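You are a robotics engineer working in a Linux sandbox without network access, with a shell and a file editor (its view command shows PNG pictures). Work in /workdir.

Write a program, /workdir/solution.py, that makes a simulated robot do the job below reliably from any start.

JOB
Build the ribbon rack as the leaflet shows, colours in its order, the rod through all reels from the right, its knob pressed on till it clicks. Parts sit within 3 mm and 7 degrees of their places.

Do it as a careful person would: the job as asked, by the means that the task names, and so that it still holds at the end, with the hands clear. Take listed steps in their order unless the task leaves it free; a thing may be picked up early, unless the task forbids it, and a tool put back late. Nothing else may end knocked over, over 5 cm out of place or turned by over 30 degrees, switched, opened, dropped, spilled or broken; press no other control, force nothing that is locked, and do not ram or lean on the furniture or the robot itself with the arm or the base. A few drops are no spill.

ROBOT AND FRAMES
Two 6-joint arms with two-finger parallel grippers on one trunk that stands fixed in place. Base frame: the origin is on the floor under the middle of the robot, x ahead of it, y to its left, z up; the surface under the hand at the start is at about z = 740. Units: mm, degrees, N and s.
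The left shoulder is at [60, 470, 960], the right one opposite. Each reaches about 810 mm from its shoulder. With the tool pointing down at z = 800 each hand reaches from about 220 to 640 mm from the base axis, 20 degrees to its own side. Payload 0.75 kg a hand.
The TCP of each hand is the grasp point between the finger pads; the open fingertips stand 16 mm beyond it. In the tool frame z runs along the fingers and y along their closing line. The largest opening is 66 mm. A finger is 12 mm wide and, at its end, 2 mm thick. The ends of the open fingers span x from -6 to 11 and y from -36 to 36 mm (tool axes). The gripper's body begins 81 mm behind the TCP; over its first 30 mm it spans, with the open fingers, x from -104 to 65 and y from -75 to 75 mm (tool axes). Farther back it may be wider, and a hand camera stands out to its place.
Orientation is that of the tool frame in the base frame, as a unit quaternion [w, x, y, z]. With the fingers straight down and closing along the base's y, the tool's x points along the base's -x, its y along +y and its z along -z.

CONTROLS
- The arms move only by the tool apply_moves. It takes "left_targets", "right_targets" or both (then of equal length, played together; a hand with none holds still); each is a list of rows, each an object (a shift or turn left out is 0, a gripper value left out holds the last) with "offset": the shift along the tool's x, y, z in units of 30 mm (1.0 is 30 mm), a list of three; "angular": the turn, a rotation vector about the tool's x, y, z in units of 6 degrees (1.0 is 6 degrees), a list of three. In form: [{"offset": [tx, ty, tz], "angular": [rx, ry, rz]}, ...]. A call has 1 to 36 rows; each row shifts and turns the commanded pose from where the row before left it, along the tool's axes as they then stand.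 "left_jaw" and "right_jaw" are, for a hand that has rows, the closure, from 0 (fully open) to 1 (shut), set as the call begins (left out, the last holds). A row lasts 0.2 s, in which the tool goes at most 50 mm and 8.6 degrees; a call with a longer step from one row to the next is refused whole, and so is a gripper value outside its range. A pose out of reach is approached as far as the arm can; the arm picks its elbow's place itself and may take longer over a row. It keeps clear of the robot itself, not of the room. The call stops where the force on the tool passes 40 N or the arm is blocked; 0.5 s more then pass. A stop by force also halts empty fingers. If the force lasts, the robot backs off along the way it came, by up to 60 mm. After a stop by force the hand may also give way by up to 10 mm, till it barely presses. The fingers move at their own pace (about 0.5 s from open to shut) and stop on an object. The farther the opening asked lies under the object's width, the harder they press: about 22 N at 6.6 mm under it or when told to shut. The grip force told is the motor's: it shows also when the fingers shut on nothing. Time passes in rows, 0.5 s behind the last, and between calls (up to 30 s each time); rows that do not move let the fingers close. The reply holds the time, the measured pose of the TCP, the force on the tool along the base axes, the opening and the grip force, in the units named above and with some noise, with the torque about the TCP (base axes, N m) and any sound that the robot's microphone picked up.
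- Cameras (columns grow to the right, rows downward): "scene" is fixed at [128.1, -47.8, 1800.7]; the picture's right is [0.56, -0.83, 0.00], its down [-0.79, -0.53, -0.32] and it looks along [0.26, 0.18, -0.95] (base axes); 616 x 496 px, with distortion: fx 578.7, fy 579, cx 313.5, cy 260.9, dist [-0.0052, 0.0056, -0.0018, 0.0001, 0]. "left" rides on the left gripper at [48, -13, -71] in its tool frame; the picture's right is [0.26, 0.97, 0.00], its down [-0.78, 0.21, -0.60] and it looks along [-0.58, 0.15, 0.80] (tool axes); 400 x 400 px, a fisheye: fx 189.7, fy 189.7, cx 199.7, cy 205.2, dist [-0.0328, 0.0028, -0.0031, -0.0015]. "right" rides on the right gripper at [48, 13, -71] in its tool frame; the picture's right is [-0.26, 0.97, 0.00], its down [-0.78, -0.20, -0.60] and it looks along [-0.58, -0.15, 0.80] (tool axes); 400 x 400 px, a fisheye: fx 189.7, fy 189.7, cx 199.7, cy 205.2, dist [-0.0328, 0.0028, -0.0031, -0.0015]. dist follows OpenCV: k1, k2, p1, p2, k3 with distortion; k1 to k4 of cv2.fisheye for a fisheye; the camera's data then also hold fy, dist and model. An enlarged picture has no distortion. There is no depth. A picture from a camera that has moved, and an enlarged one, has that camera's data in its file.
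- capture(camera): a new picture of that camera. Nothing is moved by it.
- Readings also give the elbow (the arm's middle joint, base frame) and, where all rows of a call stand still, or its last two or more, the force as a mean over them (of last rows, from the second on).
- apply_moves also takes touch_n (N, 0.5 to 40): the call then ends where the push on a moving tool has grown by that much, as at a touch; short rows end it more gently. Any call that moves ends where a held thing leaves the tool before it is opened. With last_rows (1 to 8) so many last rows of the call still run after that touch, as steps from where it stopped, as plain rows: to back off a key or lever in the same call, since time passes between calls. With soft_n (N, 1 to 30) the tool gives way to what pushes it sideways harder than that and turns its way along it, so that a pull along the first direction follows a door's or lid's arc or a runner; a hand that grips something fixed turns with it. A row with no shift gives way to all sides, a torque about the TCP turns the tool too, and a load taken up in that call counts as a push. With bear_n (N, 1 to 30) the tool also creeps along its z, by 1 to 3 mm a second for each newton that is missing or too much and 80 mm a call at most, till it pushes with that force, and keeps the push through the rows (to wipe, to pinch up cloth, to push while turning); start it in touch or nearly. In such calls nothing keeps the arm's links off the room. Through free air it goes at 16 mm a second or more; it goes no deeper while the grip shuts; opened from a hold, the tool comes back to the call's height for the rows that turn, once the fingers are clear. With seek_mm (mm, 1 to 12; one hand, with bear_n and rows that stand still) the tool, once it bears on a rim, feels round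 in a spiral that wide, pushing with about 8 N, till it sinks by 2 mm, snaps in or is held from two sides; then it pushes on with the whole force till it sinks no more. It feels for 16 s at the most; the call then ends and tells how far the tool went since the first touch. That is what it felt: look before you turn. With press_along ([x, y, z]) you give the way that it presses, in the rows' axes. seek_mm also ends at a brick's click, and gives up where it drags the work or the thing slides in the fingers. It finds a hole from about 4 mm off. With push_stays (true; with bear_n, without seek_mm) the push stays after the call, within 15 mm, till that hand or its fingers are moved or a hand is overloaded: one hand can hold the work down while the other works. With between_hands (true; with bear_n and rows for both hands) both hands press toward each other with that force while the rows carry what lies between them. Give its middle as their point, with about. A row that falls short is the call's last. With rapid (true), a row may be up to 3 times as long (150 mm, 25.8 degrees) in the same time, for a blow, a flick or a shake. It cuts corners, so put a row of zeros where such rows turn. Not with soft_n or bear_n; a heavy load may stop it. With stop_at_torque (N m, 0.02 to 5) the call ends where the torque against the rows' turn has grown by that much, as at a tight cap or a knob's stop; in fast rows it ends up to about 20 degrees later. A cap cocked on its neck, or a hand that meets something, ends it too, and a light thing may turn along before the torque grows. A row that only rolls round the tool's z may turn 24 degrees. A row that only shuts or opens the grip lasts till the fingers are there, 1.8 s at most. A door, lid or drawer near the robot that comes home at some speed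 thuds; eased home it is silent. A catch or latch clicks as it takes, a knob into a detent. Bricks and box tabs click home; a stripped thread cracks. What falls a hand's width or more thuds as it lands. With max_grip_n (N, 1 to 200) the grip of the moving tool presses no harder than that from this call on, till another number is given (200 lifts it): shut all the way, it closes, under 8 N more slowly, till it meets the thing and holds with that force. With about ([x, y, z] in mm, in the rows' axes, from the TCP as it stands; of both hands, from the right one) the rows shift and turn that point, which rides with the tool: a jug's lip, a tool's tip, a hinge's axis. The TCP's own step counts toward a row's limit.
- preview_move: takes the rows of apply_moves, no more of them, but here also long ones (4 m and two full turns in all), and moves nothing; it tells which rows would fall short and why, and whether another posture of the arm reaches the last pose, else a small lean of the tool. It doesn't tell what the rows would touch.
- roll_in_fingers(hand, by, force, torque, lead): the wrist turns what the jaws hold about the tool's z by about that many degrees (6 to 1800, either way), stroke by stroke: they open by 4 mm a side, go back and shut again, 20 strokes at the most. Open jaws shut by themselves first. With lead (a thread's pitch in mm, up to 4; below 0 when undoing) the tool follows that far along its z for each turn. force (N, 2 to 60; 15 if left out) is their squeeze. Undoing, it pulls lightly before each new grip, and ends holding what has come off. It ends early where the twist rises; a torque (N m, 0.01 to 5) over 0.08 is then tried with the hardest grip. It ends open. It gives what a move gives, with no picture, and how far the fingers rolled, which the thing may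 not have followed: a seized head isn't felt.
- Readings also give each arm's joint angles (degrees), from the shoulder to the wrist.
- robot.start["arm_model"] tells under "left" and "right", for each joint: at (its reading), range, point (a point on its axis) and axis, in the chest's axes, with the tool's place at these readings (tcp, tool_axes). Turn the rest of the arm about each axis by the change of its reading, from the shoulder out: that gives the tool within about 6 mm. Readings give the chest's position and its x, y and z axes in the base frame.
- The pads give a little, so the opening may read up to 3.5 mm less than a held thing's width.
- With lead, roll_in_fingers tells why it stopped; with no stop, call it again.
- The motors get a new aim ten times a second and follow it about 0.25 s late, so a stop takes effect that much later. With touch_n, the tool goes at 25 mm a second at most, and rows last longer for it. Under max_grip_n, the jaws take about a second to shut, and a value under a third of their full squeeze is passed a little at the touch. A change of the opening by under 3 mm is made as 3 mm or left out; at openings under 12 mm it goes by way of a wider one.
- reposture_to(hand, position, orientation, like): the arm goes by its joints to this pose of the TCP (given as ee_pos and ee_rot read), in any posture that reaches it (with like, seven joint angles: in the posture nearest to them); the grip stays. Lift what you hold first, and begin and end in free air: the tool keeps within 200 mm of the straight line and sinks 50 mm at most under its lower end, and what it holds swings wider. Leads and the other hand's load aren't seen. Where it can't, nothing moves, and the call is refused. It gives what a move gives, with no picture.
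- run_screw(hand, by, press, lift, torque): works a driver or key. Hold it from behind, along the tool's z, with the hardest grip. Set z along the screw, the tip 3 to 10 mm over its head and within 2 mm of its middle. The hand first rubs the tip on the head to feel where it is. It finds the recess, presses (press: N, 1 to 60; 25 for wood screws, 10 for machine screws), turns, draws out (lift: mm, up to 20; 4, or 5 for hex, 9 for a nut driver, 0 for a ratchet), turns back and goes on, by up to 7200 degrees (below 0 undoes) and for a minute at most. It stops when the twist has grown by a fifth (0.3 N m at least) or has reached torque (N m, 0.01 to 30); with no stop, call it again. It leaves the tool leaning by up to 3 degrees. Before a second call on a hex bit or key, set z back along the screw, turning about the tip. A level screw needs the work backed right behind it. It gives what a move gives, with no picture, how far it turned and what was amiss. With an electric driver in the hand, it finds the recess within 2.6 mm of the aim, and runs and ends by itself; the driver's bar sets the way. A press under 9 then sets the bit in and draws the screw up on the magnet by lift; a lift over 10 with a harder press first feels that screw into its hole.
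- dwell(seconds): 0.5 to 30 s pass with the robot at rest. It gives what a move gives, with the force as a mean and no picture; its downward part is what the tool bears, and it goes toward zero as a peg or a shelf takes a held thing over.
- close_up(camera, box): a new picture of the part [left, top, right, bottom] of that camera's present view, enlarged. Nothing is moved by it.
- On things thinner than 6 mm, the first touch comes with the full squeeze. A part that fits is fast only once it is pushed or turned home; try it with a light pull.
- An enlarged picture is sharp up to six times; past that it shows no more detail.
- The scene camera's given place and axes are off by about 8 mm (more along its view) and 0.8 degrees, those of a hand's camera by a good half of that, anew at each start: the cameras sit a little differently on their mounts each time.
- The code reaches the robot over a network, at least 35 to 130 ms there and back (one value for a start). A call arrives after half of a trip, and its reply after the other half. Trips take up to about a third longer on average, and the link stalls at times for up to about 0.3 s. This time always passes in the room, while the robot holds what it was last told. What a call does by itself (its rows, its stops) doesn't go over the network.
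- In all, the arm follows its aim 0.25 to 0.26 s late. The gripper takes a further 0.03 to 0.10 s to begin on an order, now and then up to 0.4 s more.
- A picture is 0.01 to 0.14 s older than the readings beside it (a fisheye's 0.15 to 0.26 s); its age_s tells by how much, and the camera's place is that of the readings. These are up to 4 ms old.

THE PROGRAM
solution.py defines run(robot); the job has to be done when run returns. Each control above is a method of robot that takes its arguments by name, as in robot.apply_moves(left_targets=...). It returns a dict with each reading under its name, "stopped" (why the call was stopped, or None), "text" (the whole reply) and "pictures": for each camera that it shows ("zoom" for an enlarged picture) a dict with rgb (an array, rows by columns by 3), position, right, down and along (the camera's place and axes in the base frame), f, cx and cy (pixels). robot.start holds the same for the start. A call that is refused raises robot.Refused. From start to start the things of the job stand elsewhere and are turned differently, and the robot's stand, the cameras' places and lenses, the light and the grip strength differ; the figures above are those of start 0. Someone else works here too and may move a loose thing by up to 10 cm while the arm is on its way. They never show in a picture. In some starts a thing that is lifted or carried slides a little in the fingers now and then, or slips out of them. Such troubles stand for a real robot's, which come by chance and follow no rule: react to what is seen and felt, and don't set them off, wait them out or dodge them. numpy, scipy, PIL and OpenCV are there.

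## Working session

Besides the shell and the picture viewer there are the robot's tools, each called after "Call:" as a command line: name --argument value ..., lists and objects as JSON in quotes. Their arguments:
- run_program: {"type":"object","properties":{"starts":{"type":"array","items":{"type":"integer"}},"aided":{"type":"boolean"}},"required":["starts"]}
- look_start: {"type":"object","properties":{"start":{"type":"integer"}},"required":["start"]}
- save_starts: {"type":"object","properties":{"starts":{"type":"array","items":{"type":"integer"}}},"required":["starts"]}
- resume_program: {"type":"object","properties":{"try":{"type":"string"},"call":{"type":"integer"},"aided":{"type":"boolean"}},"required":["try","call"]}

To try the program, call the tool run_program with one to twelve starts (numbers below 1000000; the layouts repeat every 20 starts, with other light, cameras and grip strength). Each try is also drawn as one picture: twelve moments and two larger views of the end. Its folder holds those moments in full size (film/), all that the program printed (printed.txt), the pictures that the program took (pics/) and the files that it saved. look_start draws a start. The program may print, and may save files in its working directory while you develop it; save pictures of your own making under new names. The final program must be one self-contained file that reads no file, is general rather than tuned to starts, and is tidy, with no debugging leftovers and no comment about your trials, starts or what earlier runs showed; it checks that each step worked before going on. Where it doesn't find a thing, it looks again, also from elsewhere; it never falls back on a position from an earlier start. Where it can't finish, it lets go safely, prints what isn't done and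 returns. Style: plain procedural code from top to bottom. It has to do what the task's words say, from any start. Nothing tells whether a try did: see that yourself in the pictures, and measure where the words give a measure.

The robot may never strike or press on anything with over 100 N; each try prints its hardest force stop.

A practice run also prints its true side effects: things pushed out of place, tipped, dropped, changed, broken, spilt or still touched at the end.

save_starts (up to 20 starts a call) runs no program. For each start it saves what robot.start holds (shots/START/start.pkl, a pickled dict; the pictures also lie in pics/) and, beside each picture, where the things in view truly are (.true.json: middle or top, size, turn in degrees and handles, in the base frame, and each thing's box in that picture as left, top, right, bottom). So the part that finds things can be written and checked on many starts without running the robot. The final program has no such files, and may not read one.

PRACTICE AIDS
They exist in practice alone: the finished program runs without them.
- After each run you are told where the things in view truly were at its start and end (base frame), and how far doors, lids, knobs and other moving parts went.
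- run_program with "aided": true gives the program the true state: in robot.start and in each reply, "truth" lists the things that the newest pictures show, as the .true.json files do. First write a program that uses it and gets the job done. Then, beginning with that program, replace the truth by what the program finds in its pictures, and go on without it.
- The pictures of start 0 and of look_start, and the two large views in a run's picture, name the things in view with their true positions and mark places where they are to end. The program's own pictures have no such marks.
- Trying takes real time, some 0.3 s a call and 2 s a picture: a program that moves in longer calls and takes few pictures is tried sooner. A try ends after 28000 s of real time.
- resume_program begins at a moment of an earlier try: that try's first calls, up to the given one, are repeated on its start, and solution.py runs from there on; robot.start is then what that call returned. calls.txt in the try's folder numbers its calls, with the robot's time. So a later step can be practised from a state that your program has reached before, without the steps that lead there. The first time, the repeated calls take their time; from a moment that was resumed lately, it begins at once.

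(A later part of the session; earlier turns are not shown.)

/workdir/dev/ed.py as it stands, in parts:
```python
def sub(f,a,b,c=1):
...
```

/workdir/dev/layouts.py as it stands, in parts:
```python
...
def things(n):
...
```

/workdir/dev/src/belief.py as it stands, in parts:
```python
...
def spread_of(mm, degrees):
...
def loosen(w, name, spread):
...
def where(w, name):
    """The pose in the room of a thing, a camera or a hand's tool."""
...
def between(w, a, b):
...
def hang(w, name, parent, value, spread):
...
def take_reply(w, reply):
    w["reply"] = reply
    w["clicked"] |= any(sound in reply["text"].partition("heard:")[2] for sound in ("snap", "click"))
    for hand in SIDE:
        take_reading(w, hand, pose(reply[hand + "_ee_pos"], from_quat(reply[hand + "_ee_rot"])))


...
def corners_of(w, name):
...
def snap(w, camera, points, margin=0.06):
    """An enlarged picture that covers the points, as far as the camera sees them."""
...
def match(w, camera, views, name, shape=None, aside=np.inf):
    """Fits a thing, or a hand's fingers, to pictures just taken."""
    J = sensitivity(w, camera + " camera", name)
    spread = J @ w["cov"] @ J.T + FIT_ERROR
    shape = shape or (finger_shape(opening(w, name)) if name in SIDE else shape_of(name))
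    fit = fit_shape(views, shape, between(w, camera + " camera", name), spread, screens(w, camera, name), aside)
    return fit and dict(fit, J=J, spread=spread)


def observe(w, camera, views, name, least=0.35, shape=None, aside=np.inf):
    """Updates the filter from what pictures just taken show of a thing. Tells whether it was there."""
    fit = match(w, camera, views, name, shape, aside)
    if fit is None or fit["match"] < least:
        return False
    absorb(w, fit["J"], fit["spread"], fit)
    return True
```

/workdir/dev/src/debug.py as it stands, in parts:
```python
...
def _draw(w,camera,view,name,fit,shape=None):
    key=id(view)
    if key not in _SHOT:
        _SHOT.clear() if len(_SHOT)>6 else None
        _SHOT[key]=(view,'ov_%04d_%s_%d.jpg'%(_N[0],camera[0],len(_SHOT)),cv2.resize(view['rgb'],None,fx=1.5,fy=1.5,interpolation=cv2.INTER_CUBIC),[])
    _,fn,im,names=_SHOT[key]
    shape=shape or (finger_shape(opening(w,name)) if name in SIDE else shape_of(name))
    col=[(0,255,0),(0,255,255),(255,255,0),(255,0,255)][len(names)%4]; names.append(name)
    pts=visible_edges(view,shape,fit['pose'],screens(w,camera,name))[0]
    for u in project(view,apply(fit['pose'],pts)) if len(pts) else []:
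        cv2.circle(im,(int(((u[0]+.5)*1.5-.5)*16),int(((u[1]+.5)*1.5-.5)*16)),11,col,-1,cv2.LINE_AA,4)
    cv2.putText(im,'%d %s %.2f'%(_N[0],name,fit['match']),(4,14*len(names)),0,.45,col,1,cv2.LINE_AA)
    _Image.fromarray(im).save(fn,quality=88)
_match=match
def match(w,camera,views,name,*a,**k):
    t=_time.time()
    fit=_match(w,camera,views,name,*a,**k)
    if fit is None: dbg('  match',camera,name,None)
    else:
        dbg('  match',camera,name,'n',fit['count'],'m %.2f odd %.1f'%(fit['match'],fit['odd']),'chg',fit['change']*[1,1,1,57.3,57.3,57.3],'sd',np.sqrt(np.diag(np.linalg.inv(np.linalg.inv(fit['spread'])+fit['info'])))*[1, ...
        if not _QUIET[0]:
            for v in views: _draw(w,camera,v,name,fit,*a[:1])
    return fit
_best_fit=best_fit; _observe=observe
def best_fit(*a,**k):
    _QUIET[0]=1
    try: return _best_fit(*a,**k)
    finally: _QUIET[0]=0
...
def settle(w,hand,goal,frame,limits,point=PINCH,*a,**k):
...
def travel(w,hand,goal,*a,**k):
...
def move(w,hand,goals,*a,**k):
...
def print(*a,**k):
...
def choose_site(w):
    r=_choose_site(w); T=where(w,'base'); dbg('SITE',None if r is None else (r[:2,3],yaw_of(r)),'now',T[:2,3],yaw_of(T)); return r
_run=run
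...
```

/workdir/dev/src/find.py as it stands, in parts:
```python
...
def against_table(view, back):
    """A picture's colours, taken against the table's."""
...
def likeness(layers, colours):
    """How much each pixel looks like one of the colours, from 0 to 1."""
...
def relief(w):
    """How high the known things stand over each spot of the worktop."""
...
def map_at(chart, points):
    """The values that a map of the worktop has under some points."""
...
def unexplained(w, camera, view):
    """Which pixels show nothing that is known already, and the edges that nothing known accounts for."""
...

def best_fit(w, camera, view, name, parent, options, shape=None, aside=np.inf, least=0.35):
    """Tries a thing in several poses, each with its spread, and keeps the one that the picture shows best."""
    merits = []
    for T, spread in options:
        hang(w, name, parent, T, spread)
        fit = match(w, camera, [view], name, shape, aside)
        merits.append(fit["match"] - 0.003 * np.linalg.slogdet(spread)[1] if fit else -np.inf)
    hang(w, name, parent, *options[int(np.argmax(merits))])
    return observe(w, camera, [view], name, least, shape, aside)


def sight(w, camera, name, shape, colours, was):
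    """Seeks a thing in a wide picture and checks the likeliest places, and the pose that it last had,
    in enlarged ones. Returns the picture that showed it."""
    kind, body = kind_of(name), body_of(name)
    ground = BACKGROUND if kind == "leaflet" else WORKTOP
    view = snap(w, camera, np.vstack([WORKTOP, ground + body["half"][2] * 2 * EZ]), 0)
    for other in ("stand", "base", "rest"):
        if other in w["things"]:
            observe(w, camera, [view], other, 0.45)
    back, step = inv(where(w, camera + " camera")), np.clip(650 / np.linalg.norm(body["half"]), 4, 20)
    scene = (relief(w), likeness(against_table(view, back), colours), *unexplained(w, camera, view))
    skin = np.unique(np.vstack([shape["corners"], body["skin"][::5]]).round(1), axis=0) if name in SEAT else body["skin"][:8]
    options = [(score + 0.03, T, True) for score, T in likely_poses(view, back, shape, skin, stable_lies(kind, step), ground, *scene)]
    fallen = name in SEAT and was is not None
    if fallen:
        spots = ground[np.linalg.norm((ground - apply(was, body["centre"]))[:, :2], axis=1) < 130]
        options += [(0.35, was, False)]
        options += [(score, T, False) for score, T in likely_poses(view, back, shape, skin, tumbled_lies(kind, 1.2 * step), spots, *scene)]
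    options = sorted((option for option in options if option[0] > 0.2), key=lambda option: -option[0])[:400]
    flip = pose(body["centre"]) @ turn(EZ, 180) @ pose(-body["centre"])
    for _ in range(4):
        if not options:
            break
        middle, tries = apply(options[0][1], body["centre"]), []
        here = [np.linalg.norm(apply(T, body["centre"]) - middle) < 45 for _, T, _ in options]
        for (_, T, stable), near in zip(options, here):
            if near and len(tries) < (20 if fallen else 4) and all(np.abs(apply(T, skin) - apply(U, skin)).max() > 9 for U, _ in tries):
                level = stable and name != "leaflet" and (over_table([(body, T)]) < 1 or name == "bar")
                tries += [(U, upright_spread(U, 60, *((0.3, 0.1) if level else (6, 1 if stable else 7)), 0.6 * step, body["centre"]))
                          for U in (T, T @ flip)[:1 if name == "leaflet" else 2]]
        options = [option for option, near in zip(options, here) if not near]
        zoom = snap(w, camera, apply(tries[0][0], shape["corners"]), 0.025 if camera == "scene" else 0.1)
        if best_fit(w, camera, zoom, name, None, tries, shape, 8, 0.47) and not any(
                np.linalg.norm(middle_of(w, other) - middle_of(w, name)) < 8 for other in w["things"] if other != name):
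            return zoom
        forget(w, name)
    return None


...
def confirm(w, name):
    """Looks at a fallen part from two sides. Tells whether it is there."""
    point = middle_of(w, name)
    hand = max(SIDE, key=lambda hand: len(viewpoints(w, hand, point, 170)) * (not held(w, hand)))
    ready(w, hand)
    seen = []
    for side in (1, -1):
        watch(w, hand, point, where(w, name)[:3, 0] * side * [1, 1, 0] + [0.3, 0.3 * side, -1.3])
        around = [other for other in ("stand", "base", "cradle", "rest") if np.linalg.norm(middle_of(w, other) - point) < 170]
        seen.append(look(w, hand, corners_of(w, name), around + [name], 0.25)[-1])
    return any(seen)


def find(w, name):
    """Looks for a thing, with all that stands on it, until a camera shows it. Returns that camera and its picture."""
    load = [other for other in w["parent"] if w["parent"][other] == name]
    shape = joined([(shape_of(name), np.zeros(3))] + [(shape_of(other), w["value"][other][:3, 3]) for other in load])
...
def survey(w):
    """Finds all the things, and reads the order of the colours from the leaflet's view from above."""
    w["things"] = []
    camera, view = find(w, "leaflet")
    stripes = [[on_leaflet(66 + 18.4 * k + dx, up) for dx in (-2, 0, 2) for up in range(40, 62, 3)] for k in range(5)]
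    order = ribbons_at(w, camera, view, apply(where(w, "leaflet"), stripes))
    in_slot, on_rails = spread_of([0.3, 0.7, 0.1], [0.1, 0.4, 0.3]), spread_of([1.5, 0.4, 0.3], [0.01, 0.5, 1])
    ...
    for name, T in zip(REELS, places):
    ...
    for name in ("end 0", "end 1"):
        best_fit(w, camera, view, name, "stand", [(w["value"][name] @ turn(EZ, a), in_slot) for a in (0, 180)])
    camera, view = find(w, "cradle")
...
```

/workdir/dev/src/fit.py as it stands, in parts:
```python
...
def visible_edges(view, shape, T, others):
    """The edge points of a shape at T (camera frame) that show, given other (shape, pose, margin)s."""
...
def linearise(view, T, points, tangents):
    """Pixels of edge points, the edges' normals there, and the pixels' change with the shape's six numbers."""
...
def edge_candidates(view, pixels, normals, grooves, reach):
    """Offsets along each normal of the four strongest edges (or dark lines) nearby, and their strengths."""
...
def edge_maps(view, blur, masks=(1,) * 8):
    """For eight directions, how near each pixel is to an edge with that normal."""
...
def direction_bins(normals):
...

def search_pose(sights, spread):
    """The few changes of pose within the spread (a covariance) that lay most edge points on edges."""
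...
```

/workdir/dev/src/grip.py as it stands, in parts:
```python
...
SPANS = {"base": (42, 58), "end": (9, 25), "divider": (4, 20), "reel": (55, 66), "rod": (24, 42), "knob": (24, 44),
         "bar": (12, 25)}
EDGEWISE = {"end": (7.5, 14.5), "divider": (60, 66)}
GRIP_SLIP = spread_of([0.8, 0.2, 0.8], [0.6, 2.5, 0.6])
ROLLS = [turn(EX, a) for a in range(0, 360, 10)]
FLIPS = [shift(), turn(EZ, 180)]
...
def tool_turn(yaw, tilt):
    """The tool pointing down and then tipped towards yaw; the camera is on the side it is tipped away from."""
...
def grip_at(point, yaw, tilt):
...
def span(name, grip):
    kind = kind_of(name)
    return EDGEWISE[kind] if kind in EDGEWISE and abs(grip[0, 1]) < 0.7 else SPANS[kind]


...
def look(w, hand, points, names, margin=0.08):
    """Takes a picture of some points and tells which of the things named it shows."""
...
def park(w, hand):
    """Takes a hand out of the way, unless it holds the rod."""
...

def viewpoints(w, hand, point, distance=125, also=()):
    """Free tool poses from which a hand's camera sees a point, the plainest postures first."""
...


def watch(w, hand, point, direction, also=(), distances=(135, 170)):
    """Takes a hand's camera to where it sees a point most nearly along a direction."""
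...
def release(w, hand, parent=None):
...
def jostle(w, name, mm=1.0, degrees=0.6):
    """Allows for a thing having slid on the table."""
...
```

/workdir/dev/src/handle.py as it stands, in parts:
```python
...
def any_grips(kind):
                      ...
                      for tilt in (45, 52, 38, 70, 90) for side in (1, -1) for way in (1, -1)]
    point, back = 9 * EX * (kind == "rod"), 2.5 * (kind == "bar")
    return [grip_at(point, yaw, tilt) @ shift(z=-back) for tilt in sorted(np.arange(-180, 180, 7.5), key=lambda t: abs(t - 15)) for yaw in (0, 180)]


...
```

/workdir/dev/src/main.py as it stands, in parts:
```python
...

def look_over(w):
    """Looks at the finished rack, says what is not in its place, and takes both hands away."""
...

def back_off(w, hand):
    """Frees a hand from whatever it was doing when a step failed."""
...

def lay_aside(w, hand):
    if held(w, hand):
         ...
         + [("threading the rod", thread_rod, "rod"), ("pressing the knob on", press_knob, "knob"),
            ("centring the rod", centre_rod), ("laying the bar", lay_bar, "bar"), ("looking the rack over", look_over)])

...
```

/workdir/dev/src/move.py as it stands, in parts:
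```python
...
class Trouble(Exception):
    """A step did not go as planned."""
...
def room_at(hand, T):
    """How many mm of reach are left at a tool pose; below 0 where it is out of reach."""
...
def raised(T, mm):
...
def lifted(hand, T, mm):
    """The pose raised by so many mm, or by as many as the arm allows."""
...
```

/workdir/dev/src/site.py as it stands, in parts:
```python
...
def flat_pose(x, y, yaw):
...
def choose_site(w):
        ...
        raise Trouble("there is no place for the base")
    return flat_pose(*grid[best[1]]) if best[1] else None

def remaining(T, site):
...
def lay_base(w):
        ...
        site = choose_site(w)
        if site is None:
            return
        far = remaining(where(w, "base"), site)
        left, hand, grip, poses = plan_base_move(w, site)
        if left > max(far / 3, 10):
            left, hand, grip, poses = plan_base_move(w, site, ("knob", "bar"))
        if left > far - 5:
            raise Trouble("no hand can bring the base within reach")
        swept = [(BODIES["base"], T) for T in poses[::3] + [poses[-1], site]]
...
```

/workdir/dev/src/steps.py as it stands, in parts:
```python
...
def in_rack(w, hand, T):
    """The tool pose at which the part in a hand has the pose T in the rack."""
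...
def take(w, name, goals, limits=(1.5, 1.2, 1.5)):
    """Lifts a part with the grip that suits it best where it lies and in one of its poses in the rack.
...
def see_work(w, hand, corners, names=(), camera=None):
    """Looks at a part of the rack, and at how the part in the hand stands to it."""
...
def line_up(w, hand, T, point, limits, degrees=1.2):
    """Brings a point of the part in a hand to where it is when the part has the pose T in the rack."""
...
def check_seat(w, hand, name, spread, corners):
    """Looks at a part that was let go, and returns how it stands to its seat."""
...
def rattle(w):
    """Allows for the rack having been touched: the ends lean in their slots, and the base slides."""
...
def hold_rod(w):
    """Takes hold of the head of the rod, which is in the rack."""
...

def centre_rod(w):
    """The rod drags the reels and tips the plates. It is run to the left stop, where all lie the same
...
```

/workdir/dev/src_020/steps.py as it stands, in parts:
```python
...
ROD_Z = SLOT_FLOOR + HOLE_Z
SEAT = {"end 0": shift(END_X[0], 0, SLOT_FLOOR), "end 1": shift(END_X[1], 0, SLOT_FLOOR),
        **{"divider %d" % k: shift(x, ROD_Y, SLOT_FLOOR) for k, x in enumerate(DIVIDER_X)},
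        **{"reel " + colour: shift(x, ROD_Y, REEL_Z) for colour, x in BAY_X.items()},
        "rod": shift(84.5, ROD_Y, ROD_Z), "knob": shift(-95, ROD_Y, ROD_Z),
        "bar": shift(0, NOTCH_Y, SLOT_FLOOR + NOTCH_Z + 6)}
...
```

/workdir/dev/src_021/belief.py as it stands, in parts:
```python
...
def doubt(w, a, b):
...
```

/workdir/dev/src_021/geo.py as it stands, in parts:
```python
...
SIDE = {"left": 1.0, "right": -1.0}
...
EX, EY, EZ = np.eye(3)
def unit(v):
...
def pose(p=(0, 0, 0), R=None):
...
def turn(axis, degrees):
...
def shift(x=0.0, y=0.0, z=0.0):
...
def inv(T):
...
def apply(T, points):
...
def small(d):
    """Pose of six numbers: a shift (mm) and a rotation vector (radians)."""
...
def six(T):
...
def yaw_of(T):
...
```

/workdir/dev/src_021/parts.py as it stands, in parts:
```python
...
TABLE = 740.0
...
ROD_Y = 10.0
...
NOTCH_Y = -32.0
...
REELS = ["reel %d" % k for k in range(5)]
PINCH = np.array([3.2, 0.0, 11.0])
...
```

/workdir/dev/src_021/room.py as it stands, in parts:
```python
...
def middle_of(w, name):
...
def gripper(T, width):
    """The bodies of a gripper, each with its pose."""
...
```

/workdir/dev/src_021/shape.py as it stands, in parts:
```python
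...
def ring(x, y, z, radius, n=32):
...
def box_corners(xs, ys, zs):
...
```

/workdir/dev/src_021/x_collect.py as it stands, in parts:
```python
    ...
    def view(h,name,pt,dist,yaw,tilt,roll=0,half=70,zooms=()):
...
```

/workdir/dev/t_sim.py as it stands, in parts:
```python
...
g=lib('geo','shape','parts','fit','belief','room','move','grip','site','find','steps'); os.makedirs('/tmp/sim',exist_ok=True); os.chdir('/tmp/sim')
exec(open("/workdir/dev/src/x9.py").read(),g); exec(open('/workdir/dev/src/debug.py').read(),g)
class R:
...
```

```bash
cd /workdir/runs; sed -n 78,143p 022_start7/log.txt | cut -c1-190 | grep -v "^\[[0-9]*\]   move"
```

```text
[18] FOUND knob scene [283.7  -6.2 749.4] yaw -31.5 up [-1.  0. -0.]
[19] STEP laying the base
[19] SITE (array([370., -50.]), np.float64(-115.0)) now [474.72 -68.49] 11.048642563277221
[19] SHIFT knob left to [260.  340.  749.5] up [-1.  0.  0.] tool z [-0.26  0.   -0.97] 155.6s
[20]   match left left n 105 m 0.77 odd 4.3 chg [ 4.53 -2.   -3.28  0.24  0.06 -0.64] sd [0.05 0.07 0.16 0.17 0.18 0.13] 2.2s
[21]   travel left at [438.7  -9.  859.6] miss [1.64 0.17 0.87] [ 0.15 -0.24  0.  ] room 18 w 65.9 6.3s
[22]   match left base n 844 m 0.55 odd 4.7 chg [-19.07   3.9   -1.41   0.14   3.52   1.5 ] sd [0.11 0.27 0.22 0.18 0.14 0.12] 3.1s
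[23]   travel left at [464.6 -11.  866.2] miss [ 0.23 -1.53  1.23] [0.13 0.05 0.27] room 23 w 65.9 7.8s
[24]   match left base n 884 m 0.65 odd 6.0 chg [-0.95  2.58 -3.34  0.43 -0.1   0.15] sd [0.08 0.12 0.22 0.23 0.18 0.09] 2.5s
[26]   travel left at [422.5 -49.3 866.2] miss [-1.22  0.24  1.15] [ 0.15 -0.03 -0.1 ] room 17 w 65.9 9.7s
[27]   match left base n 851 m 0.65 odd 1.2 chg [-1.37 -0.49 -0.97 -0.23  0.11 -0.14] sd [0.09 0.11 0.22 0.22 0.18 0.08] 2.3s
[28]   travel left at [411.8 -44.8 858. ] miss [-1.85 -0.17  2.5 ] [-0.28  0.1   0.  ] room 67 w 65.9 6.4s
[29]   match left base n 829 m 0.55 odd 0.8 chg [-0.29 -0.75  0.53  0.1  -0.08  0.01] sd [0.18 0.17 0.21 0.16 0.13 0.1 ] 2.1s
[29] GRASP left knob ease 23.0 z [-0.24  0.09 -0.97] y [ 0.34  0.94 -0.  ]
[30]   travel left at [284.6  -6.1 803.4] miss [ 2.07 -0.48  0.78] [-0.11 -0.06  0.16] room 34 w 44.0 4.0s
[31]   match left knob n 111 m 0.57 odd 1.0 chg [ 0.77 -0.04  0.41  0.05 -0.29  0.1 ] sd [ 0.25  0.04  0.05 12.01  0.22  0.25] 1.6s
[33]   match left knob n 110 m 0.54 odd 1.1 chg [-0.52 -0.01  0.15  0.03 -0.2   0.08] sd [ 0.11  0.03  0.04 12.01  0.18  0.19] 2.0s
[34]   settle left True 1 from [-1.29 -1.93 -3.17] [ 0.4  -0.22  0.17] to [ 0.42  0.33 -0.69] [-0.03 -0.05 -0.15]
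[35]   jaw left 0 22.7 32.9
[37]   travel left at [266.8 339.3 781.5] miss [-0.42  0.25  1.89] [ 0.33 -0.19  0.33] room 89 w 22.7 7.0s
[38]   match left knob n 100 m 0.70 odd 1.0 chg [-0.35 -0.37  0.48 -0.01  0.26  0.08] sd [0.08 0.03 0.03 0.68 0.14 0.21] 1.4s
[39]   settle left True 0 from [-1.41  0.09  0.81] [-0.01  0.   -0.27] to [-1.41  0.09  0.81] [-0.01  0.   -0.27]
[41]   jaw left 44 44.3 0.0
[43]   match left knob n 110 m 0.56 odd 0.9 chg [ 0.84 -0.19  1.11  0.    0.13 -0.05] sd [0.2  0.03 0.04 2.04 0.19 0.21] 1.5s
[43] SITE (array([320., -40.]), np.float64(-105.00000000000001)) now [471.85 -65.88] 11.344073114987951
[44]   travel left at [ 216.7  529.  1057.9] miss [-1.66  0.99  2.04] [ 0.1  -0.29 -0.02] room 76 w 65.9 6.4s
[45]   match right right n 109 m 0.80 odd 7.1 chg [ 7.78 -1.94 -1.2   0.55 -0.26 -0.25] sd [0.05 0.06 0.16 0.15 0.15 0.11] 0.4s
[46]   travel right at [448.4 -85.2 878.2] miss [ 1.53  0.88 -0.48] [-0.09 -0.16 -0.28] room 94 w 65.9 4.5s
[47]   match right base n 747 m 0.72 odd 12.5 chg [-14.79 -10.14  -2.43  -3.14  -0.22   4.1 ] sd [0.15 0.11 0.29 0.24 0.19 0.09] 1.1s
[48]   travel right at [458.8 -70.6 880.6] miss [-0.96 -0.34 -0.5 ] [ 0.07 -0.28  0.15] room 24 w 65.9 6.5s
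[49]   match right base n 836 m 0.64 odd 10.5 chg [-3.8   1.68 -2.38  0.6  -0.03  0.43] sd [0.07 0.11 0.22 0.26 0.2  0.07] 0.4s
[51]   travel right at [468.4 -80.7 880.8] miss [ 0.8  -0.04 -0.68] [-0.34  0.07 -0.03] room 25 w 65.9 11.5s
[52]   match right base n 891 m 0.64 odd 3.5 chg [-1.04 -0.31 -0.6   0.35 -0.23  0.1 ] sd [0.08 0.12 0.23 0.26 0.19 0.08] 0.5s
[53]   travel right at [ 438.4 -124.4  862. ] miss [-1.   -1.12 -1.44] [ 0.12  0.25 -0.16] room 8 w 65.9 7.6s
[54]   match right base n 834 m 0.62 odd 8.0 chg [ 3.03 -2.07  2.68 -0.1  -0.76 -0.51] sd [0.12 0.18 0.19 0.17 0.12 0.1 ] 0.6s
[54] SITE (array([320., -40.]), np.float64(-105.00000000000001)) now [466.9  -70.06] 10.861956186989449
[54] GRASP right base ease 23.0 z [ 0. -0. -1.] y [ 0.19 -0.98  0.  ]
[55]   travel right at [461.6 -62.  819.6] miss [ 0.31  1.22 -0.97] [-0.24 -0.33  0.12] room 27 w 58.1 6.5s
[56]   match right base n 741 m 0.66 odd 4.6 chg [-1.81 -0.92 -1.07 -0.09 -0.2  -0.04] sd [0.07 0.1  0.18 0.21 0.15 0.08] 1.1s
[58]   match right base n 630 m 0.64 odd 0.9 chg [-0.37 -0.29 -0.4   0.08 -0.05 -0.04] sd [0.07 0.09 0.14 0.16 0.12 0.08] 1.3s
[59]   settle right True 1 from [ 1.27 -1.42  1.54] [ 0.51  0.06 -0.1 ] to [ 0.03 -1.34  0.77] [0.44 0.01 0.09]
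[60]   jaw right 0 41.9 33.0
[63]   jaw right 58 57.8 0.1
[65]   match right base n 762 m 0.68 odd 1.6 chg [ 1.13 -0.94 -1.35 -0.06  0.07  0.58] sd [0.07 0.1  0.18 0.22 0.16 0.07] 1.2s
[65] SITE (array([320., -40.]), np.float64(-105.00000000000001)) now [316.79 -43.93] -104.61125183140815
[66]   travel right at [ 214.2 -529.6 1060.4] miss [ 0.8  -0.43 -0.4 ] [-0.03 -0.01 -0.21] room 76 w 65.9 5.9s
[66] GRASP left base ease 23.0 z [-0.04 -0.17 -0.98] y [ 0.97 -0.25 -0.  ]
[67]   travel left at [324.8 -48.9 818.3] miss [1.49 2.13 1.38] [0.23 0.18 0.47] room 44 w 58.1 5.1s
[68]   match left base n 732 m 0.67 odd 3.9 chg [ 2.84  1.5  -0.11  0.07 -0.38 -0.1 ] sd [0.11 0.12 0.21 0.23 0.17 0.1 ] 0.5s
[70]   match left base n 620 m 0.64 odd 0.3 chg [ 0.29  0.04  0.05  0.07 -0.08 -0.02] sd [0.08 0.08 0.13 0.16 0.12 0.08] 1.9s
[71]   settle left True 1 from [3.27 0.91 0.54] [ 0.03  0.06 -0.01] to [ 2.03 -0.07  0.53] [ 0.1  0.  -0. ]
[72]   jaw left 0 41.9 32.9
[75]   jaw left 58 57.8 0.1
[77]   match left base n 735 m 0.68 odd 0.7 chg [-0.06  1.25 -0.58 -0.03 -0.13  0.08] sd [0.11 0.11 0.23 0.21 0.17 0.09] 0.5s
[77] SITE (array([320., -40.]), np.float64(-105.00000000000001)) now [315.76 -40.3 ] -105.05736684531325
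```

```bash
cd /workdir/dev; cp -r src src_022; python3 - <<'E'
from ed import sub
# --- finder
sub('find.py','''def best_fit(w, camera, view, name, parent, options, shape=None, aside=np.inf, least=0.35):
    """Tries a thing in several poses, each with its spread, and keeps the one that the picture shows best."""
    merits = []
    for T, spread in options:
        hang(w, name, parent, T, spread)
        fit = match(w, camera, [view], name, shape, aside)
        merits.append(fit["match"] - 0.003 * np.linalg.slogdet(spread)[1] if fit else -np.inf)
    hang(w, name, parent, *options[int(np.argmax(merits))])
    return observe(w, camera, [view], name, least, shape, aside)
''','''def overhang(heights, body, T):
    """How far the middle of a body lies beyond all the points that bear it (mm, up to 30)."""
    points = apply(T, body["skin"])
    bearing = points[points[:, 2] - TABLE - map_at(cv2.dilate(heights, np.ones((3, 3))), points) < 5]
    return max(0, ((bearing - apply(T, body["centre"]))[:, :2] @ ring(0, 0, 0, 1, 16)[:, 1:].T).min(axis=0, initial=30).max())


def best_pose(w, camera, view, name, parent, options, shape=None, aside=np.inf, doubt=lambda T: 0):
    """Tries a thing in several poses, each with its spread, and keeps the one that the picture shows best."""
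    merits = []
    for T, spread in options:
        hang(w, name, parent, T, spread)
        fit = match(w, camera, [view], name, shape, aside)
        merits.append(fit["match"] - 0.003 * np.linalg.slogdet(spread)[1] - doubt(where(w, camera + " camera") @ fit["pose"])
                      if fit else -np.inf)
    hang(w, name, parent, *options[int(np.argmax(merits))])
''')
sub('find.py','''    back, step = inv(where(w, camera + " camera")), np.clip(650 / np.linalg.norm(body["half"]), 4, 20)
    scene = (relief(w), likeness(against_table(view, back), colours), *unexplained(w, camera, view))
''','''    back, heights, size = inv(where(w, camera + " camera")), relief(w), np.clip(np.linalg.norm(body["half"]), 33, 150)
    scene, step = (heights, likeness(against_table(view, back), colours), *unexplained(w, camera, view)), 650 / size
''')
sub('find.py','''        here = [np.linalg.norm(apply(T, body["centre"]) - middle) < 45 for _, T, _ in options]
        for (_, T, stable), near in zip(options, here):
            if near and len(tries) < (20 if fallen else 4) and all(np.abs(apply(T, skin) - apply(U, skin)).max() > 9 for U, _ in tries):
''','''        here = [np.linalg.norm(apply(T, body["centre"]) - middle) < max(45, 0.6 * size) for _, T, _ in options]
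        for (_, T, stable), near in zip(options, here):
            apart = min((np.abs(apply(T, skin) - apply(U, skin)).max() for U, _ in tries), default=np.inf)
            if near and len(tries) < (20 if fallen else 8) and apart > max(9, 0.2 * size):
''')
sub('find.py','''        zoom = snap(w, camera, apply(tries[0][0], shape["corners"]), 0.025 if camera == "scene" else 0.1)
        if best_fit(w, camera, zoom, name, None, tries, shape, 8, 0.47) and not any(
                np.linalg.norm(middle_of(w, other) - middle_of(w, name)) < 8 for other in w["things"] if other != name):
            return zoom
''','''        margin = 0.02 if camera == "scene" else 0.1
        zoom = snap(w, camera, np.vstack([apply(T, shape["corners"]) for T, _ in tries]), margin)
        best_pose(w, camera, zoom, name, None, tries, shape, 8, lambda T: 0.006 * fallen * overhang(heights, body, T))
        if observe(w, camera, [zoom], name, 0.45, shape, 8) and not any(
                np.linalg.norm(middle_of(w, other) - middle_of(w, name)) < 8 for other in w["things"] if other != name):
            zoom = snap(w, camera, apply(where(w, name), shape["corners"]), margin)
            if observe(w, camera, [zoom], name, 0.45, shape):
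                return zoom
''')
sub('find.py','''    """Looks at a fallen part from two sides. Tells whether it is there."""''','''    """Looks at a fallen part from up to three sides. Tells whether it is there in two pictures."""''')
sub('find.py','''    seen = []
    for side in (1, -1):
        watch(w, hand, point, where(w, name)[:3, 0] * side * [1, 1, 0] + [0.3, 0.3 * side, -1.3])
        around = [other for other in ("stand", "base", "cradle", "rest") if np.linalg.norm(middle_of(w, other) - point) < 170]
        seen.append(look(w, hand, corners_of(w, name), around + [name], 0.25)[-1])
    return any(seen)
''','''    around = [other for other in ("stand", "base", "cradle", "rest") if np.linalg.norm(middle_of(w, other) - point) < 170]
    seen = []
    for yaw in yaw_of(where(w, name)) + np.array([45, 225, 135]):
        if seen.count(True) < 2 and seen.count(False) < 2:
            watch(w, hand, point, tool_turn(yaw, 38)[:3, 2])
            seen.append(look(w, hand, corners_of(w, name), around + [name], 0.25)[-1])
    return seen.count(True) == 2
''')
sub('find.py','''        best_fit(w, camera, view, name, "stand", [(w["value"][name] @ turn(EZ, a), in_slot) for a in (0, 180)])''',
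'''        best_pose(w, camera, view, name, "stand", [(w["value"][name] @ turn(EZ, a), in_slot) for a in (0, 180)])''')
sub('debug.py','''_best_fit=best_fit; _observe=observe
def best_fit(*a,**k):
    _QUIET[0]=1
    try: return _best_fit(*a,**k)''','''_best_pose=best_pose; _observe=observe
def best_pose(*a,**k):
    _QUIET[0]=1
    try: return _best_pose(*a,**k)''')
sub('debug.py','''        _SHOT.clear() if len(_SHOT)>6 else None
        _SHOT[key]=(view,'ov_%04d_%s_%d.jpg'%(_N[0],camera[0],len(_SHOT)),''','''        _SHOT.clear()
        _SHOT[key]=(view,'ov_%04d_%s.jpg'%(_N[0],camera[0]),''')
# --- site
sub('site.py','''    return flat_pose(*grid[best[1]]) if best[1] else None''','''    return flat_pose(*grid[best[1]])''')
sub('site.py','''        if site is None:
            return
        far = remaining(where(w, "base"), site)
''','''        far = remaining(where(w, "base"), site)
        if far < 9:
            return
''')
sub('site.py','''            raise Trouble("no hand can bring the base within reach")''','''            print("No hand can bring the base to a better place.")
            return''')
sub('debug.py',"None if r is None else (r[:2,3],yaw_of(r))","(r[:2,3],yaw_of(r))")
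# --- rod by its shaft
sub('grip.py','''    return EDGEWISE[kind] if kind in EDGEWISE and abs(grip[0, 1]) < 0.7 else SPANS[kind]''','''    if kind == "rod" and apply(grip, PINCH)[0] < -12:
        return SHAFT
    return EDGEWISE[kind] if kind in EDGEWISE and abs(grip[0, 1]) < 0.7 else SPANS[kind]''')
sub('grip.py','''GRIP_SLIP =''','''SHAFT = (8, 22)
GRIP_SLIP =''')
sub('handle.py','''    point, back = 9 * EX * (kind == "rod"), 2.5 * (kind == "bar")
    return [grip_at(point, yaw, tilt) @ shift(z=-back) for tilt in sorted(np.arange(-180, 180, 7.5), key=lambda t: abs(t - 15)) for yaw in (0, 180)]''',
'''    tilts = sorted(np.arange(-180, 180, 7.5) if kind in ("reel", "knob") else (-30, -10, 10, 30), key=lambda tilt: abs(tilt - 15))
    return [grip_at((x, 0, 0), yaw, tilt) @ shift(z=-2.5 * (kind == "bar"))
            for x in {"rod": (-45, 9, -80, -120), "bar": (0, 35, 70)}.get(kind, [0]) for tilt in tilts for yaw in (0, 180)]''')
# --- centring
s=open('src/steps.py').read()
a=s.index('def centre_rod'); 
s=s[:a]+'''def offsets_along_rod(w):
    """Looks how far the knob and each of the reels are to the right of their places."""
    jostle(w, "base", 2, 0.7)
    rattle(w)
    for name in REELS:
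        hang(w, name, "base", SEAT[name], spread_of([2, 0.7, 0.7], [0.01, 1.5, 1.5]))
    loosen(w, "rod", spread_of([1, 0.3, 0.3], 0.2))
    region = apply(where(w, "base"), box_corners((-110, 100), (-58, 58), (0, 84)))
    if not all(look(w, "left", region, ["base", "knob", "end 0", "end 1"] + REELS)[:2]):
        raise Trouble("the camera does not show the knob on the rack")
    return np.array([(between(w, "base", name) - SEAT[name])[0, 3] for name in ["knob"] + REELS])


def centre_rod(w):
    """The rod drags the reels and tips the plates. It is run to the left stop, where all lie the same
    way, and then drawn back to the middle."""
    def draw(mm):
        settle(w, "right", pose(mm * base[:3, 0]) @ where(w, "right"), base, (0.5, 3, 3), degrees=3, tries=5)

    hold_rod(w)
    base = where(w, "base")
    watch(w, "left", apply(base, (-30, ROD_Y, ROD_Z)), base[:3, :3] @ [0.1, 1, -1.5])
    draw(min(-0.6, -3.8 - offsets_along_rod(w)[0]))
    for _ in range(4):
        off = offsets_along_rod(w).mean()
        if abs(off) < 0.7:
            break
        draw(-0.9 * off)
    release(w, "right", "base")
    move(w, "right", [where(w, "right") @ shift(z=-30)])
    if abs(offsets_along_rod(w).mean()) > 1.6:
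        raise Trouble("the rod does not rest in the middle")


def lay_bar(w, name):
    """Lays the guide bar in the notches of the two ends."""
    hand = "right"
    region = box_corners((-100, 100), (-58, 20), (0, 100))
    seats = [SEAT[name] @ F for F in FLIPS]

    def see_bar():
        for camera in ("right", "left"):
            see_work(w, hand, region, ["end 0", "end 1"], camera)

    take(w, name, seats, (3, 1.2, 1.5))
    seat = max(seats, key=lambda T: room_at(hand, in_rack(w, hand, T)))
    travel(w, hand, in_rack(w, hand, raised(seat, 35)))
    base = where(w, "base")
    watch(w, "left", apply(base, (-70, NOTCH_Y, 75)), base[:3, :3] @ [0.2, 1, -0.6], gripper(in_rack(w, hand, seat), 25), (170, 200))
    for _ in range(4):
        see_bar()
        move(w, hand, [in_rack(w, hand, raised(seat, 18))], 30)
        see_bar()
        line_up(w, hand, raised(seat, 18), np.zeros(3), (0.8, 0.7, 3), 0.8)
        move(w, hand, [in_rack(w, hand, raised(seat, -1))], 20)
        see_bar()
        if apply(between(w, "base", name), [80 * EX, -80 * EX])[:, 2].max() < seat[2, 3] + 4:
            break
        move(w, hand, [raised(where(w, hand), 25)], 40)
    else:
        raise Trouble("the bar does not go into its notches")
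    release(w, hand, "base")
    move(w, hand, [lifted(hand, where(w, hand), 50)])
    w["value"][name] = seat
    off = check_seat(w, "left", name, spread_of([2, 1, 2], [1, 1, 0.5]), region)
    if abs(off[0, 3]) > 2.2 or apply(off, [80 * EX, -80 * EX])[:, 2].max() > 3:
        raise Trouble("the bar does not lie in its place")
'''
open('src/steps.py','w').write(s)
s=open('src/main.py').read()
a=s.index('def look_over'); b=s.index('def back_off')
s=s[:a]+s[b:]
s=s.replace('''def lay_aside''','''def stand_clear(w):
    for hand in SIDE:
        park(w, hand)


def lay_aside''').replace('("looking the rack over", look_over)','("taking the hands away", stand_clear)')
open('src/main.py','w').write(s)
sub('find.py','''    for hand in SIDE:
        park(w, hand)
    yield "scene"''','''    stand_clear(w)
    yield "scene"''')
s=open('src/main.py').read()
blk='''def stand_clear(w):
    for hand in SIDE:
        park(w, hand)


'''
open('src/main.py','w').write(s.replace(blk,''))
sub('grip.py','def viewpoints(',blk+'def viewpoints(')
E
grep -n "views" src/fit.py src/belief.py | head -30
```

```text
src/fit.py:141:def refine_pose(views, shape, T0, spread, others, start):
src/fit.py:147:        for view in views:
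src/fit.py:173:def fit_shape(views, shape, T0, spread, others=(), aside=np.inf):
src/fit.py:177:    for view in views:
src/fit.py:185:    fits = [refine_pose(views, shape, T0, spread, others, start) for start in search_pose(sights, np.linalg.inv(narrow))]
src/belief.py:170:def match(w, camera, views, name, shape=None, aside=np.inf):
src/belief.py:175:    fit = fit_shape(views, shape, between(w, camera + " camera", name), spread, screens(w, camera, name), aside)
src/belief.py:179:def observe(w, camera, views, name, least=0.35, shape=None, aside=np.inf):
src/belief.py:181:    fit = match(w, camera, views, name, shape, aside)
```

```bash
cd /workdir/dev; python3 - <<'E'
from ed import sub
s=open('src/fit.py').read()
a=s.index('def search_pose'); 
s=s[:a]+'''def search_pose(view, pixels, normals, change, spread):
    """The few changes of pose within the spread (a covariance) that lay most edge points on edges."""
    rng = np.random.default_rng(0)
    root, some = np.linalg.cholesky(spread), rng.permutation(len(pixels))[:250]
    pixels, bins, change = pixels[some], direction_bins(normals[some]), change[some] @ root
    power, ways = np.linalg.eigh(np.einsum("nij,nik->jk", change, change) / len(change))
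    sizes = np.sqrt(np.maximum(power, 1e-9))
    if sizes.max() < 1.5:
        return [np.zeros(6)]
    tries = 1.25 * rng.standard_normal((3000, 6)) * np.minimum(1, sizes / 4) @ ways.T
    for blur in (7, 5, 3, 3):
        if blur not in view:
            view[blur] = edge_maps(view, blur)
        maps, at = view[blur], np.rint(pixels[:, :, None] + change @ tries.T).astype(int)
        score = maps[bins[:, None], np.clip(at[:, 1], 0, maps.shape[1] - 1), np.clip(at[:, 0], 0, maps.shape[2] - 1)]
        ranked, kept = tries[np.argsort(0.002 * np.sum(tries ** 2, axis=1) - score.mean(axis=0))[:400]], []
        while len(ranked) and len(kept) < 12:
            kept.append(ranked[0])
            ranked = ranked[np.linalg.norm((ranked - ranked[0]) @ ways * sizes, axis=1) > 1.5 * blur]
        jitter = rng.standard_normal((len(kept), 120, 6)) * np.minimum(0.6, 0.45 * blur / sizes) @ ways.T
        tries = np.vstack([kept, (np.array(kept)[:, None, :] + jitter).reshape(-1, 6)])
    return [root @ k for k in kept[:3]]


def refine_pose(view, shape, T0, spread, others, change):
    """Pulls a shape onto the edges in a picture. The pose is T0 @ small(change), in the camera's frame."""
    stiffness = np.linalg.inv(spread)
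    for reach, widths in ((6, (3.0, 2.2, 1.6, 1.2)), (3, (1.2, 0.9, 0.7, 0.6, 0.6))):
        T = T0 @ small(change)
        points, tangents, grooves = visible_edges(view, shape, T, others)
        if len(points) < 12:
            return None
        pixels, normals, by_pose = linearise(view, T, points, tangents)
        offsets, strengths = edge_candidates(view, pixels, normals, grooves, reach)
        rows, step = np.einsum("ni,nij->nj", normals, by_pose), np.zeros(6)
        for width in widths:
            misses = offsets - (rows @ step)[:, None]
            shares = strengths * np.exp(-0.5 * (misses / width) ** 2)
            total = shares.sum(axis=1)
            weights = total / (total + 0.15) / max(1, len(rows) / 150)
            targets = (shares * offsets).sum(axis=1) / (total + 1e-12)
            info = rows.T @ (rows * weights[:, None])
            step = np.linalg.solve(info + stiffness, rows.T @ (weights * targets) - stiffness @ change)
        change = six(small(change) @ small(step))
    support = (strengths * np.exp(-0.5 * (offsets - (rows @ step)[:, None]) ** 2)).max(axis=1)
    return {"pose": T0 @ small(change), "change": change, "info": info, "count": len(rows),
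            "match": float(support.mean()), "odd": float(change @ stiffness @ change)}


def fit_shape(view, shape, T0, spread, others=(), aside=np.inf):
    """Best pose of a shape near T0 (camera frame) in a picture, or None.
    It is sought no farther than about aside (mm) across the line of sight."""
    points, tangents, _ = visible_edges(view, shape, T0, others)
    if len(points) < 12:
        return None
    ray, narrow = unit(inv(T0)[:3, 3]), np.linalg.inv(spread)
    narrow[:3, :3] += (np.eye(3) - np.outer(ray, ray)) / aside ** 2
    starts = search_pose(view, *linearise(view, T0, points, tangents), np.linalg.inv(narrow))
    fits = [refine_pose(view, shape, T0, spread, others, start) for start in starts]
    return max((f for f in fits if f), key=lambda f: f["match"] - 0.002 * f["odd"], default=None)
'''
open('src/fit.py','w').write(s)
sub('belief.py','views','view',0)
sub('belief.py','to pictures just taken','to a picture just taken'); sub('belief.py','what pictures just taken show','what a picture just taken shows')
for f in ('grip.py','steps.py','find.py'):
    sub(f,'[view]','view',0)
sub('find.py','[zoom]','zoom',0)
sub('debug.py','def match(w,camera,views,name','def match(w,camera,view,name'); sub('debug.py','_match(w,camera,views,name','_match(w,camera,view,name')
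sub('debug.py','''            for v in views: _draw(w,camera,v,name,fit,*a[:1])''','''            _draw(w,camera,view,name,fit,*a[:1])''')
E
python3 -c "
import layouts
for t in layouts.things(1): print(t)" | cut -c1-250; grep -n "view\[" src/*.py | grep -v "^src/x" | head -30
```

```text
{'name': 'ribbon rack base', 'centre': [331.0, -23.0, 752.0], 'size': [200.0, 116.0, 24.0], 'yaw': 168.0, 'tilt': 0, 'foot_top_z': [740.0, 764.0], 'box': [321, 152, 472, 238]}
{'name': 'rack end', 'centre': [518.0, 297.0, 784.0], 'size': [9.0, 92.0, 76.0], 'yaw': -109.0, 'tilt': 0, 'foot_top_z': [746.0, 822.0], 'box': [166, 266, 232, 339]}
{'name': 'rack divider', 'centre': [505.0, 259.0, 783.0], 'size': [4.0, 60.0, 73.0], 'yaw': -109.0, 'tilt': 0, 'foot_top_z': [746.0, 819.0], 'box': [200, 258, 242, 309]}
{'name': 'rack divider', 'centre': [491.0, 221.0, 783.0], 'size': [4.0, 60.0, 73.0], 'yaw': -109.0, 'tilt': 0, 'foot_top_z': [746.0, 819.0], 'box': [221, 240, 261, 289]}
{'name': 'rack divider', 'centre': [478.0, 184.0, 783.0], 'size': [4.0, 60.0, 73.0], 'yaw': -109.0, 'tilt': 0, 'foot_top_z': [746.0, 819.0], 'box': [241, 223, 279, 271]}
{'name': 'rack divider', 'centre': [465.0, 146.0, 783.0], 'size': [4.0, 60.0, 73.0], 'yaw': -109.0, 'tilt': 0, 'foot_top_z': [746.0, 819.0], 'box': [259, 207, 297, 254]}
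{'name': 'rack end', 'centre': [452.0, 108.0, 784.0], 'size': [9.0, 92.0, 76.0], 'yaw': -109.0, 'tilt': 0, 'foot_top_z': [746.0, 822.0], 'box': [266, 183, 324, 248]}
{'name': 'red satin reel', 'centre': [297.0, 277.0, 778.0], 'size': [58.0, 58.0, 24.0], 'yaw': 100.0, 'tilt': 90, 'foot_top_z': [749.0, 807.0], 'box': [353, 304, 403, 347]}
{'name': 'yellow satin reel', 'centre': [269.0, 437.0, 778.0], 'size': [58.0, 58.0, 24.0], 'yaw': 100.0, 'tilt': 90, 'foot_top_z': [749.0, 807.0], 'box': [343, 424, 401, 476]}
{'name': 'green satin reel', 'centre': [307.0, 224.0, 778.0], 'size': [58.0, 58.0, 24.0], 'yaw': 100.0, 'tilt': 90, 'foot_top_z': [749.0, 807.0], 'box': [355, 272, 403, 312]}
{'name': 'blue satin reel', 'centre': [279.0, 384.0, 778.0], 'size': [58.0, 58.0, 24.0], 'yaw': 100.0, 'tilt': 90, 'foot_top_z': [749.0, 807.0], 'box': [347, 380, 402, 428]}
{'name': 'purple satin reel', 'centre': [288.0, 331.0, 778.0], 'size': [58.0, 58.0, 24.0], 'yaw': 100.0, 'tilt': 90, 'foot_top_z': [749.0, 807.0], 'box': [349, 340, 402, 385]}
{'name': 'reel rod', 'centre': [371.0, -322.0, 760.0], 'size': [24.0, 24.0, 202.0], 'yaw': -20.0, 'tilt': 90, 'foot_top_z': [748.0, 772.0], 'box': [376, 61, 436, 113]}
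{'name': 'guide bar', 'centre': [332.0, -263.0, 762.0], 'size': [190.0, 12.0, 12.0], 'yaw': -109.0, 'tilt': 10, 'foot_top_z': [740.0, 784.0], 'box': [390, 73, 449, 141]}
{'name': 'rod knob', 'centre': [306.0, 129.0, 750.0], 'size': [24.0, 24.0, 20.0], 'yaw': -157.0, 'tilt': 0, 'foot_top_z': [740.0, 760.0], 'box': [384, 250, 402, 273]}
{'name': 'slotted stand', 'centre': [485.0, 202.0, 750.0], 'size': [240.0, 80.0, 20.0], 'yaw': -109.0, 'tilt': 0, 'foot_top_z': [740.0, 760.0], 'box': [166, 224, 326, 348]}
src/debug.py:28:        _SHOT[key]=(view,'ov_%04d_%s.jpg'%(_N[0],camera[0]),cv2.resize(view['rgb'],None,fx=1.5,fy=1.5,interpolation=cv2.INTER_CUBIC),[])
src/find.py:37:    seen = sample(view["layers"], pixels[in_picture(view, pixels)][None])[0]
src/find.py:38:    return view["layers"] - np.median(seen[seen[:, 0] >= np.percentile(seen[:, 0], 40)], axis=0)
src/find.py:72:    back, clear = inv(where(w, camera + " camera")), np.ones(view["light"].shape, np.float32)
src/find.py:240:    hues = [sample(view["layers"], project(view, apply(back, patch))[None])[0, :, 1:] for patch in patches]
src/fit.py:30:    view["dx"] = cv2.Sobel(layers, cv2.CV_32F, 1, 0, scale=1 / 8)
src/fit.py:31:    view["dy"] = cv2.Sobel(layers, cv2.CV_32F, 0, 1, scale=1 / 8)
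src/fit.py:32:    view["light"], view["layers"] = layers[..., 0].copy(), layers
src/fit.py:33:    view["grain"] = max(float(np.median(np.linalg.norm(view["dx"], axis=2))), 0.002)
src/fit.py:43:    height, width = view["rgb"].shape[:2]
src/fit.py:76:    dx, dy = (sum(sample(view[name], lane) for lane in lanes) / 3 for name in ("dx", "dy"))
src/fit.py:81:        left, middle, right = (sample(view["light"], line + k * side) for k in (-1, 0, 1))
src/fit.py:87:    excess = np.maximum(np.take_along_axis(peaks, best, 1) - 1.2 * view["grain"], 0)
src/fit.py:96:        response = np.linalg.norm(view["dx"] * c + view["dy"] * s, axis=2)
src/fit.py:97:        response -= np.linalg.norm(view["dy"] * c - view["dx"] * s, axis=2) + 1.5 * view["grain"]
src/fit.py:120:            view[blur] = edge_maps(view, blur)
src/fit.py:121:        maps, at = view[blur], np.rint(pixels[:, :, None] + change @ tries.T).astype(int)
```

```bash
cd /workdir/dev; python3 -c "
import layouts,numpy as np
for n in range(20):
    T={t['name']:t for t in layouts.things(n)}
    b=T['guide bar']; r=T['reel rod']; k=T['rod knob']
    print(n,'bar',b['centre'],b['yaw'],b['tilt'],'rod',r['centre'],r['yaw'],r['tilt'],'d',np.round(np.linalg.norm(np.subtract(b['centre'],r['centre'])[:2])),'knob',k['centre'],k['tilt'], [x for x in T if 'rest' in x or 'cradle' in x])
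"
```

```text
0 bar [454.0, -126.0, 746.0] 173.0 0 rod [370.0, -266.0, 760.0] 29.0 90 d 163.0 knob [291.0, 123.0, 750.0] 0 []
1 bar [332.0, -263.0, 762.0] -109.0 10 rod [371.0, -322.0, 760.0] -20.0 90 d 71.0 knob [306.0, 129.0, 750.0] 0 []
2 bar [437.0, -217.0, 746.0] 155.0 0 rod [280.0, -262.0, 760.0] 25.0 90 d 163.0 knob [355.0, 243.0, 750.0] 0 []
3 bar [443.0, -246.0, 746.0] -74.0 0 rod [328.0, -239.0, 760.0] -7.0 90 d 115.0 knob [259.0, 106.0, 750.0] 0 ['rod rest']
4 bar [486.0, -315.0, 746.0] 104.0 0 rod [387.0, -273.0, 760.0] 3.0 90 d 108.0 knob [370.0, 9.0, 750.0] 0 []
5 bar [384.0, -335.0, 762.0] -90.0 0 rod [444.0, -322.0, 760.0] -1.0 90 d 61.0 knob [303.0, 102.0, 750.0] 0 ['reel cradle']
6 bar [285.0, -191.0, 746.0] -103.0 0 rod [325.0, -342.0, 760.0] -8.0 90 d 156.0 knob [299.0, -3.0, 750.0] 0 ['rod rest']
7 bar [420.0, -332.0, 746.0] 79.0 0 rod [325.0, -284.0, 760.0] -4.0 90 d 106.0 knob [267.0, -8.0, 750.0] 0 ['reel cradle']
8 bar [438.0, -203.0, 746.0] 153.0 0 rod [395.0, -376.0, 760.0] -16.0 90 d 178.0 knob [224.0, -87.0, 750.0] 0 ['reel cradle']
9 bar [384.0, -325.0, 762.0] -117.0 0 rod [444.0, -340.0, 760.0] -28.0 90 d 62.0 knob [459.0, 107.0, 750.0] 0 ['rod rest']
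10 bar [491.0, -221.0, 746.0] -92.0 0 rod [366.0, -294.0, 760.0] -35.0 90 d 145.0 knob [326.0, 23.0, 750.0] 0 ['reel cradle']
11 bar [312.0, -140.0, 746.0] -104.0 0 rod [276.0, -394.0, 760.0] -7.0 90 d 257.0 knob [236.0, -95.0, 750.0] 0 []
12 bar [537.0, -196.0, 746.0] -4.0 0 rod [370.0, -309.0, 760.0] 2.0 90 d 202.0 knob [313.0, 29.0, 750.0] 0 ['reel cradle']
13 bar [320.0, -81.0, 746.0] 179.0 0 rod [360.0, -223.0, 760.0] -19.0 90 d 148.0 knob [240.0, 107.0, 750.0] 0 []
14 bar [372.0, -409.0, 762.0] -65.0 0 rod [421.0, -371.0, 760.0] 24.0 90 d 62.0 knob [359.0, 31.0, 750.0] 0 ['reel cradle']
15 bar [444.0, -233.0, 746.0] -87.0 0 rod [334.0, -255.0, 760.0] 24.0 90 d 112.0 knob [342.0, 41.0, 750.0] 0 ['reel cradle']
16 bar [415.0, -393.0, 746.0] 90.0 0 rod [337.0, -229.0, 760.0] -18.0 90 d 182.0 knob [346.0, 142.0, 750.0] 0 ['rod rest']
17 bar [406.0, -177.0, 762.0] 98.0 0 rod [493.0, -198.0, 760.0] 7.0 90 d 89.0 knob [307.0, 40.0, 750.0] 0 ['reel cradle']
18 bar [324.0, -219.0, 762.0] -104.0 0 rod [385.0, -221.0, 760.0] -15.0 90 d 61.0 knob [399.0, 22.0, 750.0] 0 ['rod rest']
19 bar [232.0, -304.0, 762.0] -83.0 0 rod [290.0, -284.0, 760.0] 6.0 90 d 61.0 knob [314.0, 53.0, 750.0] 0 ['reel cradle']
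```

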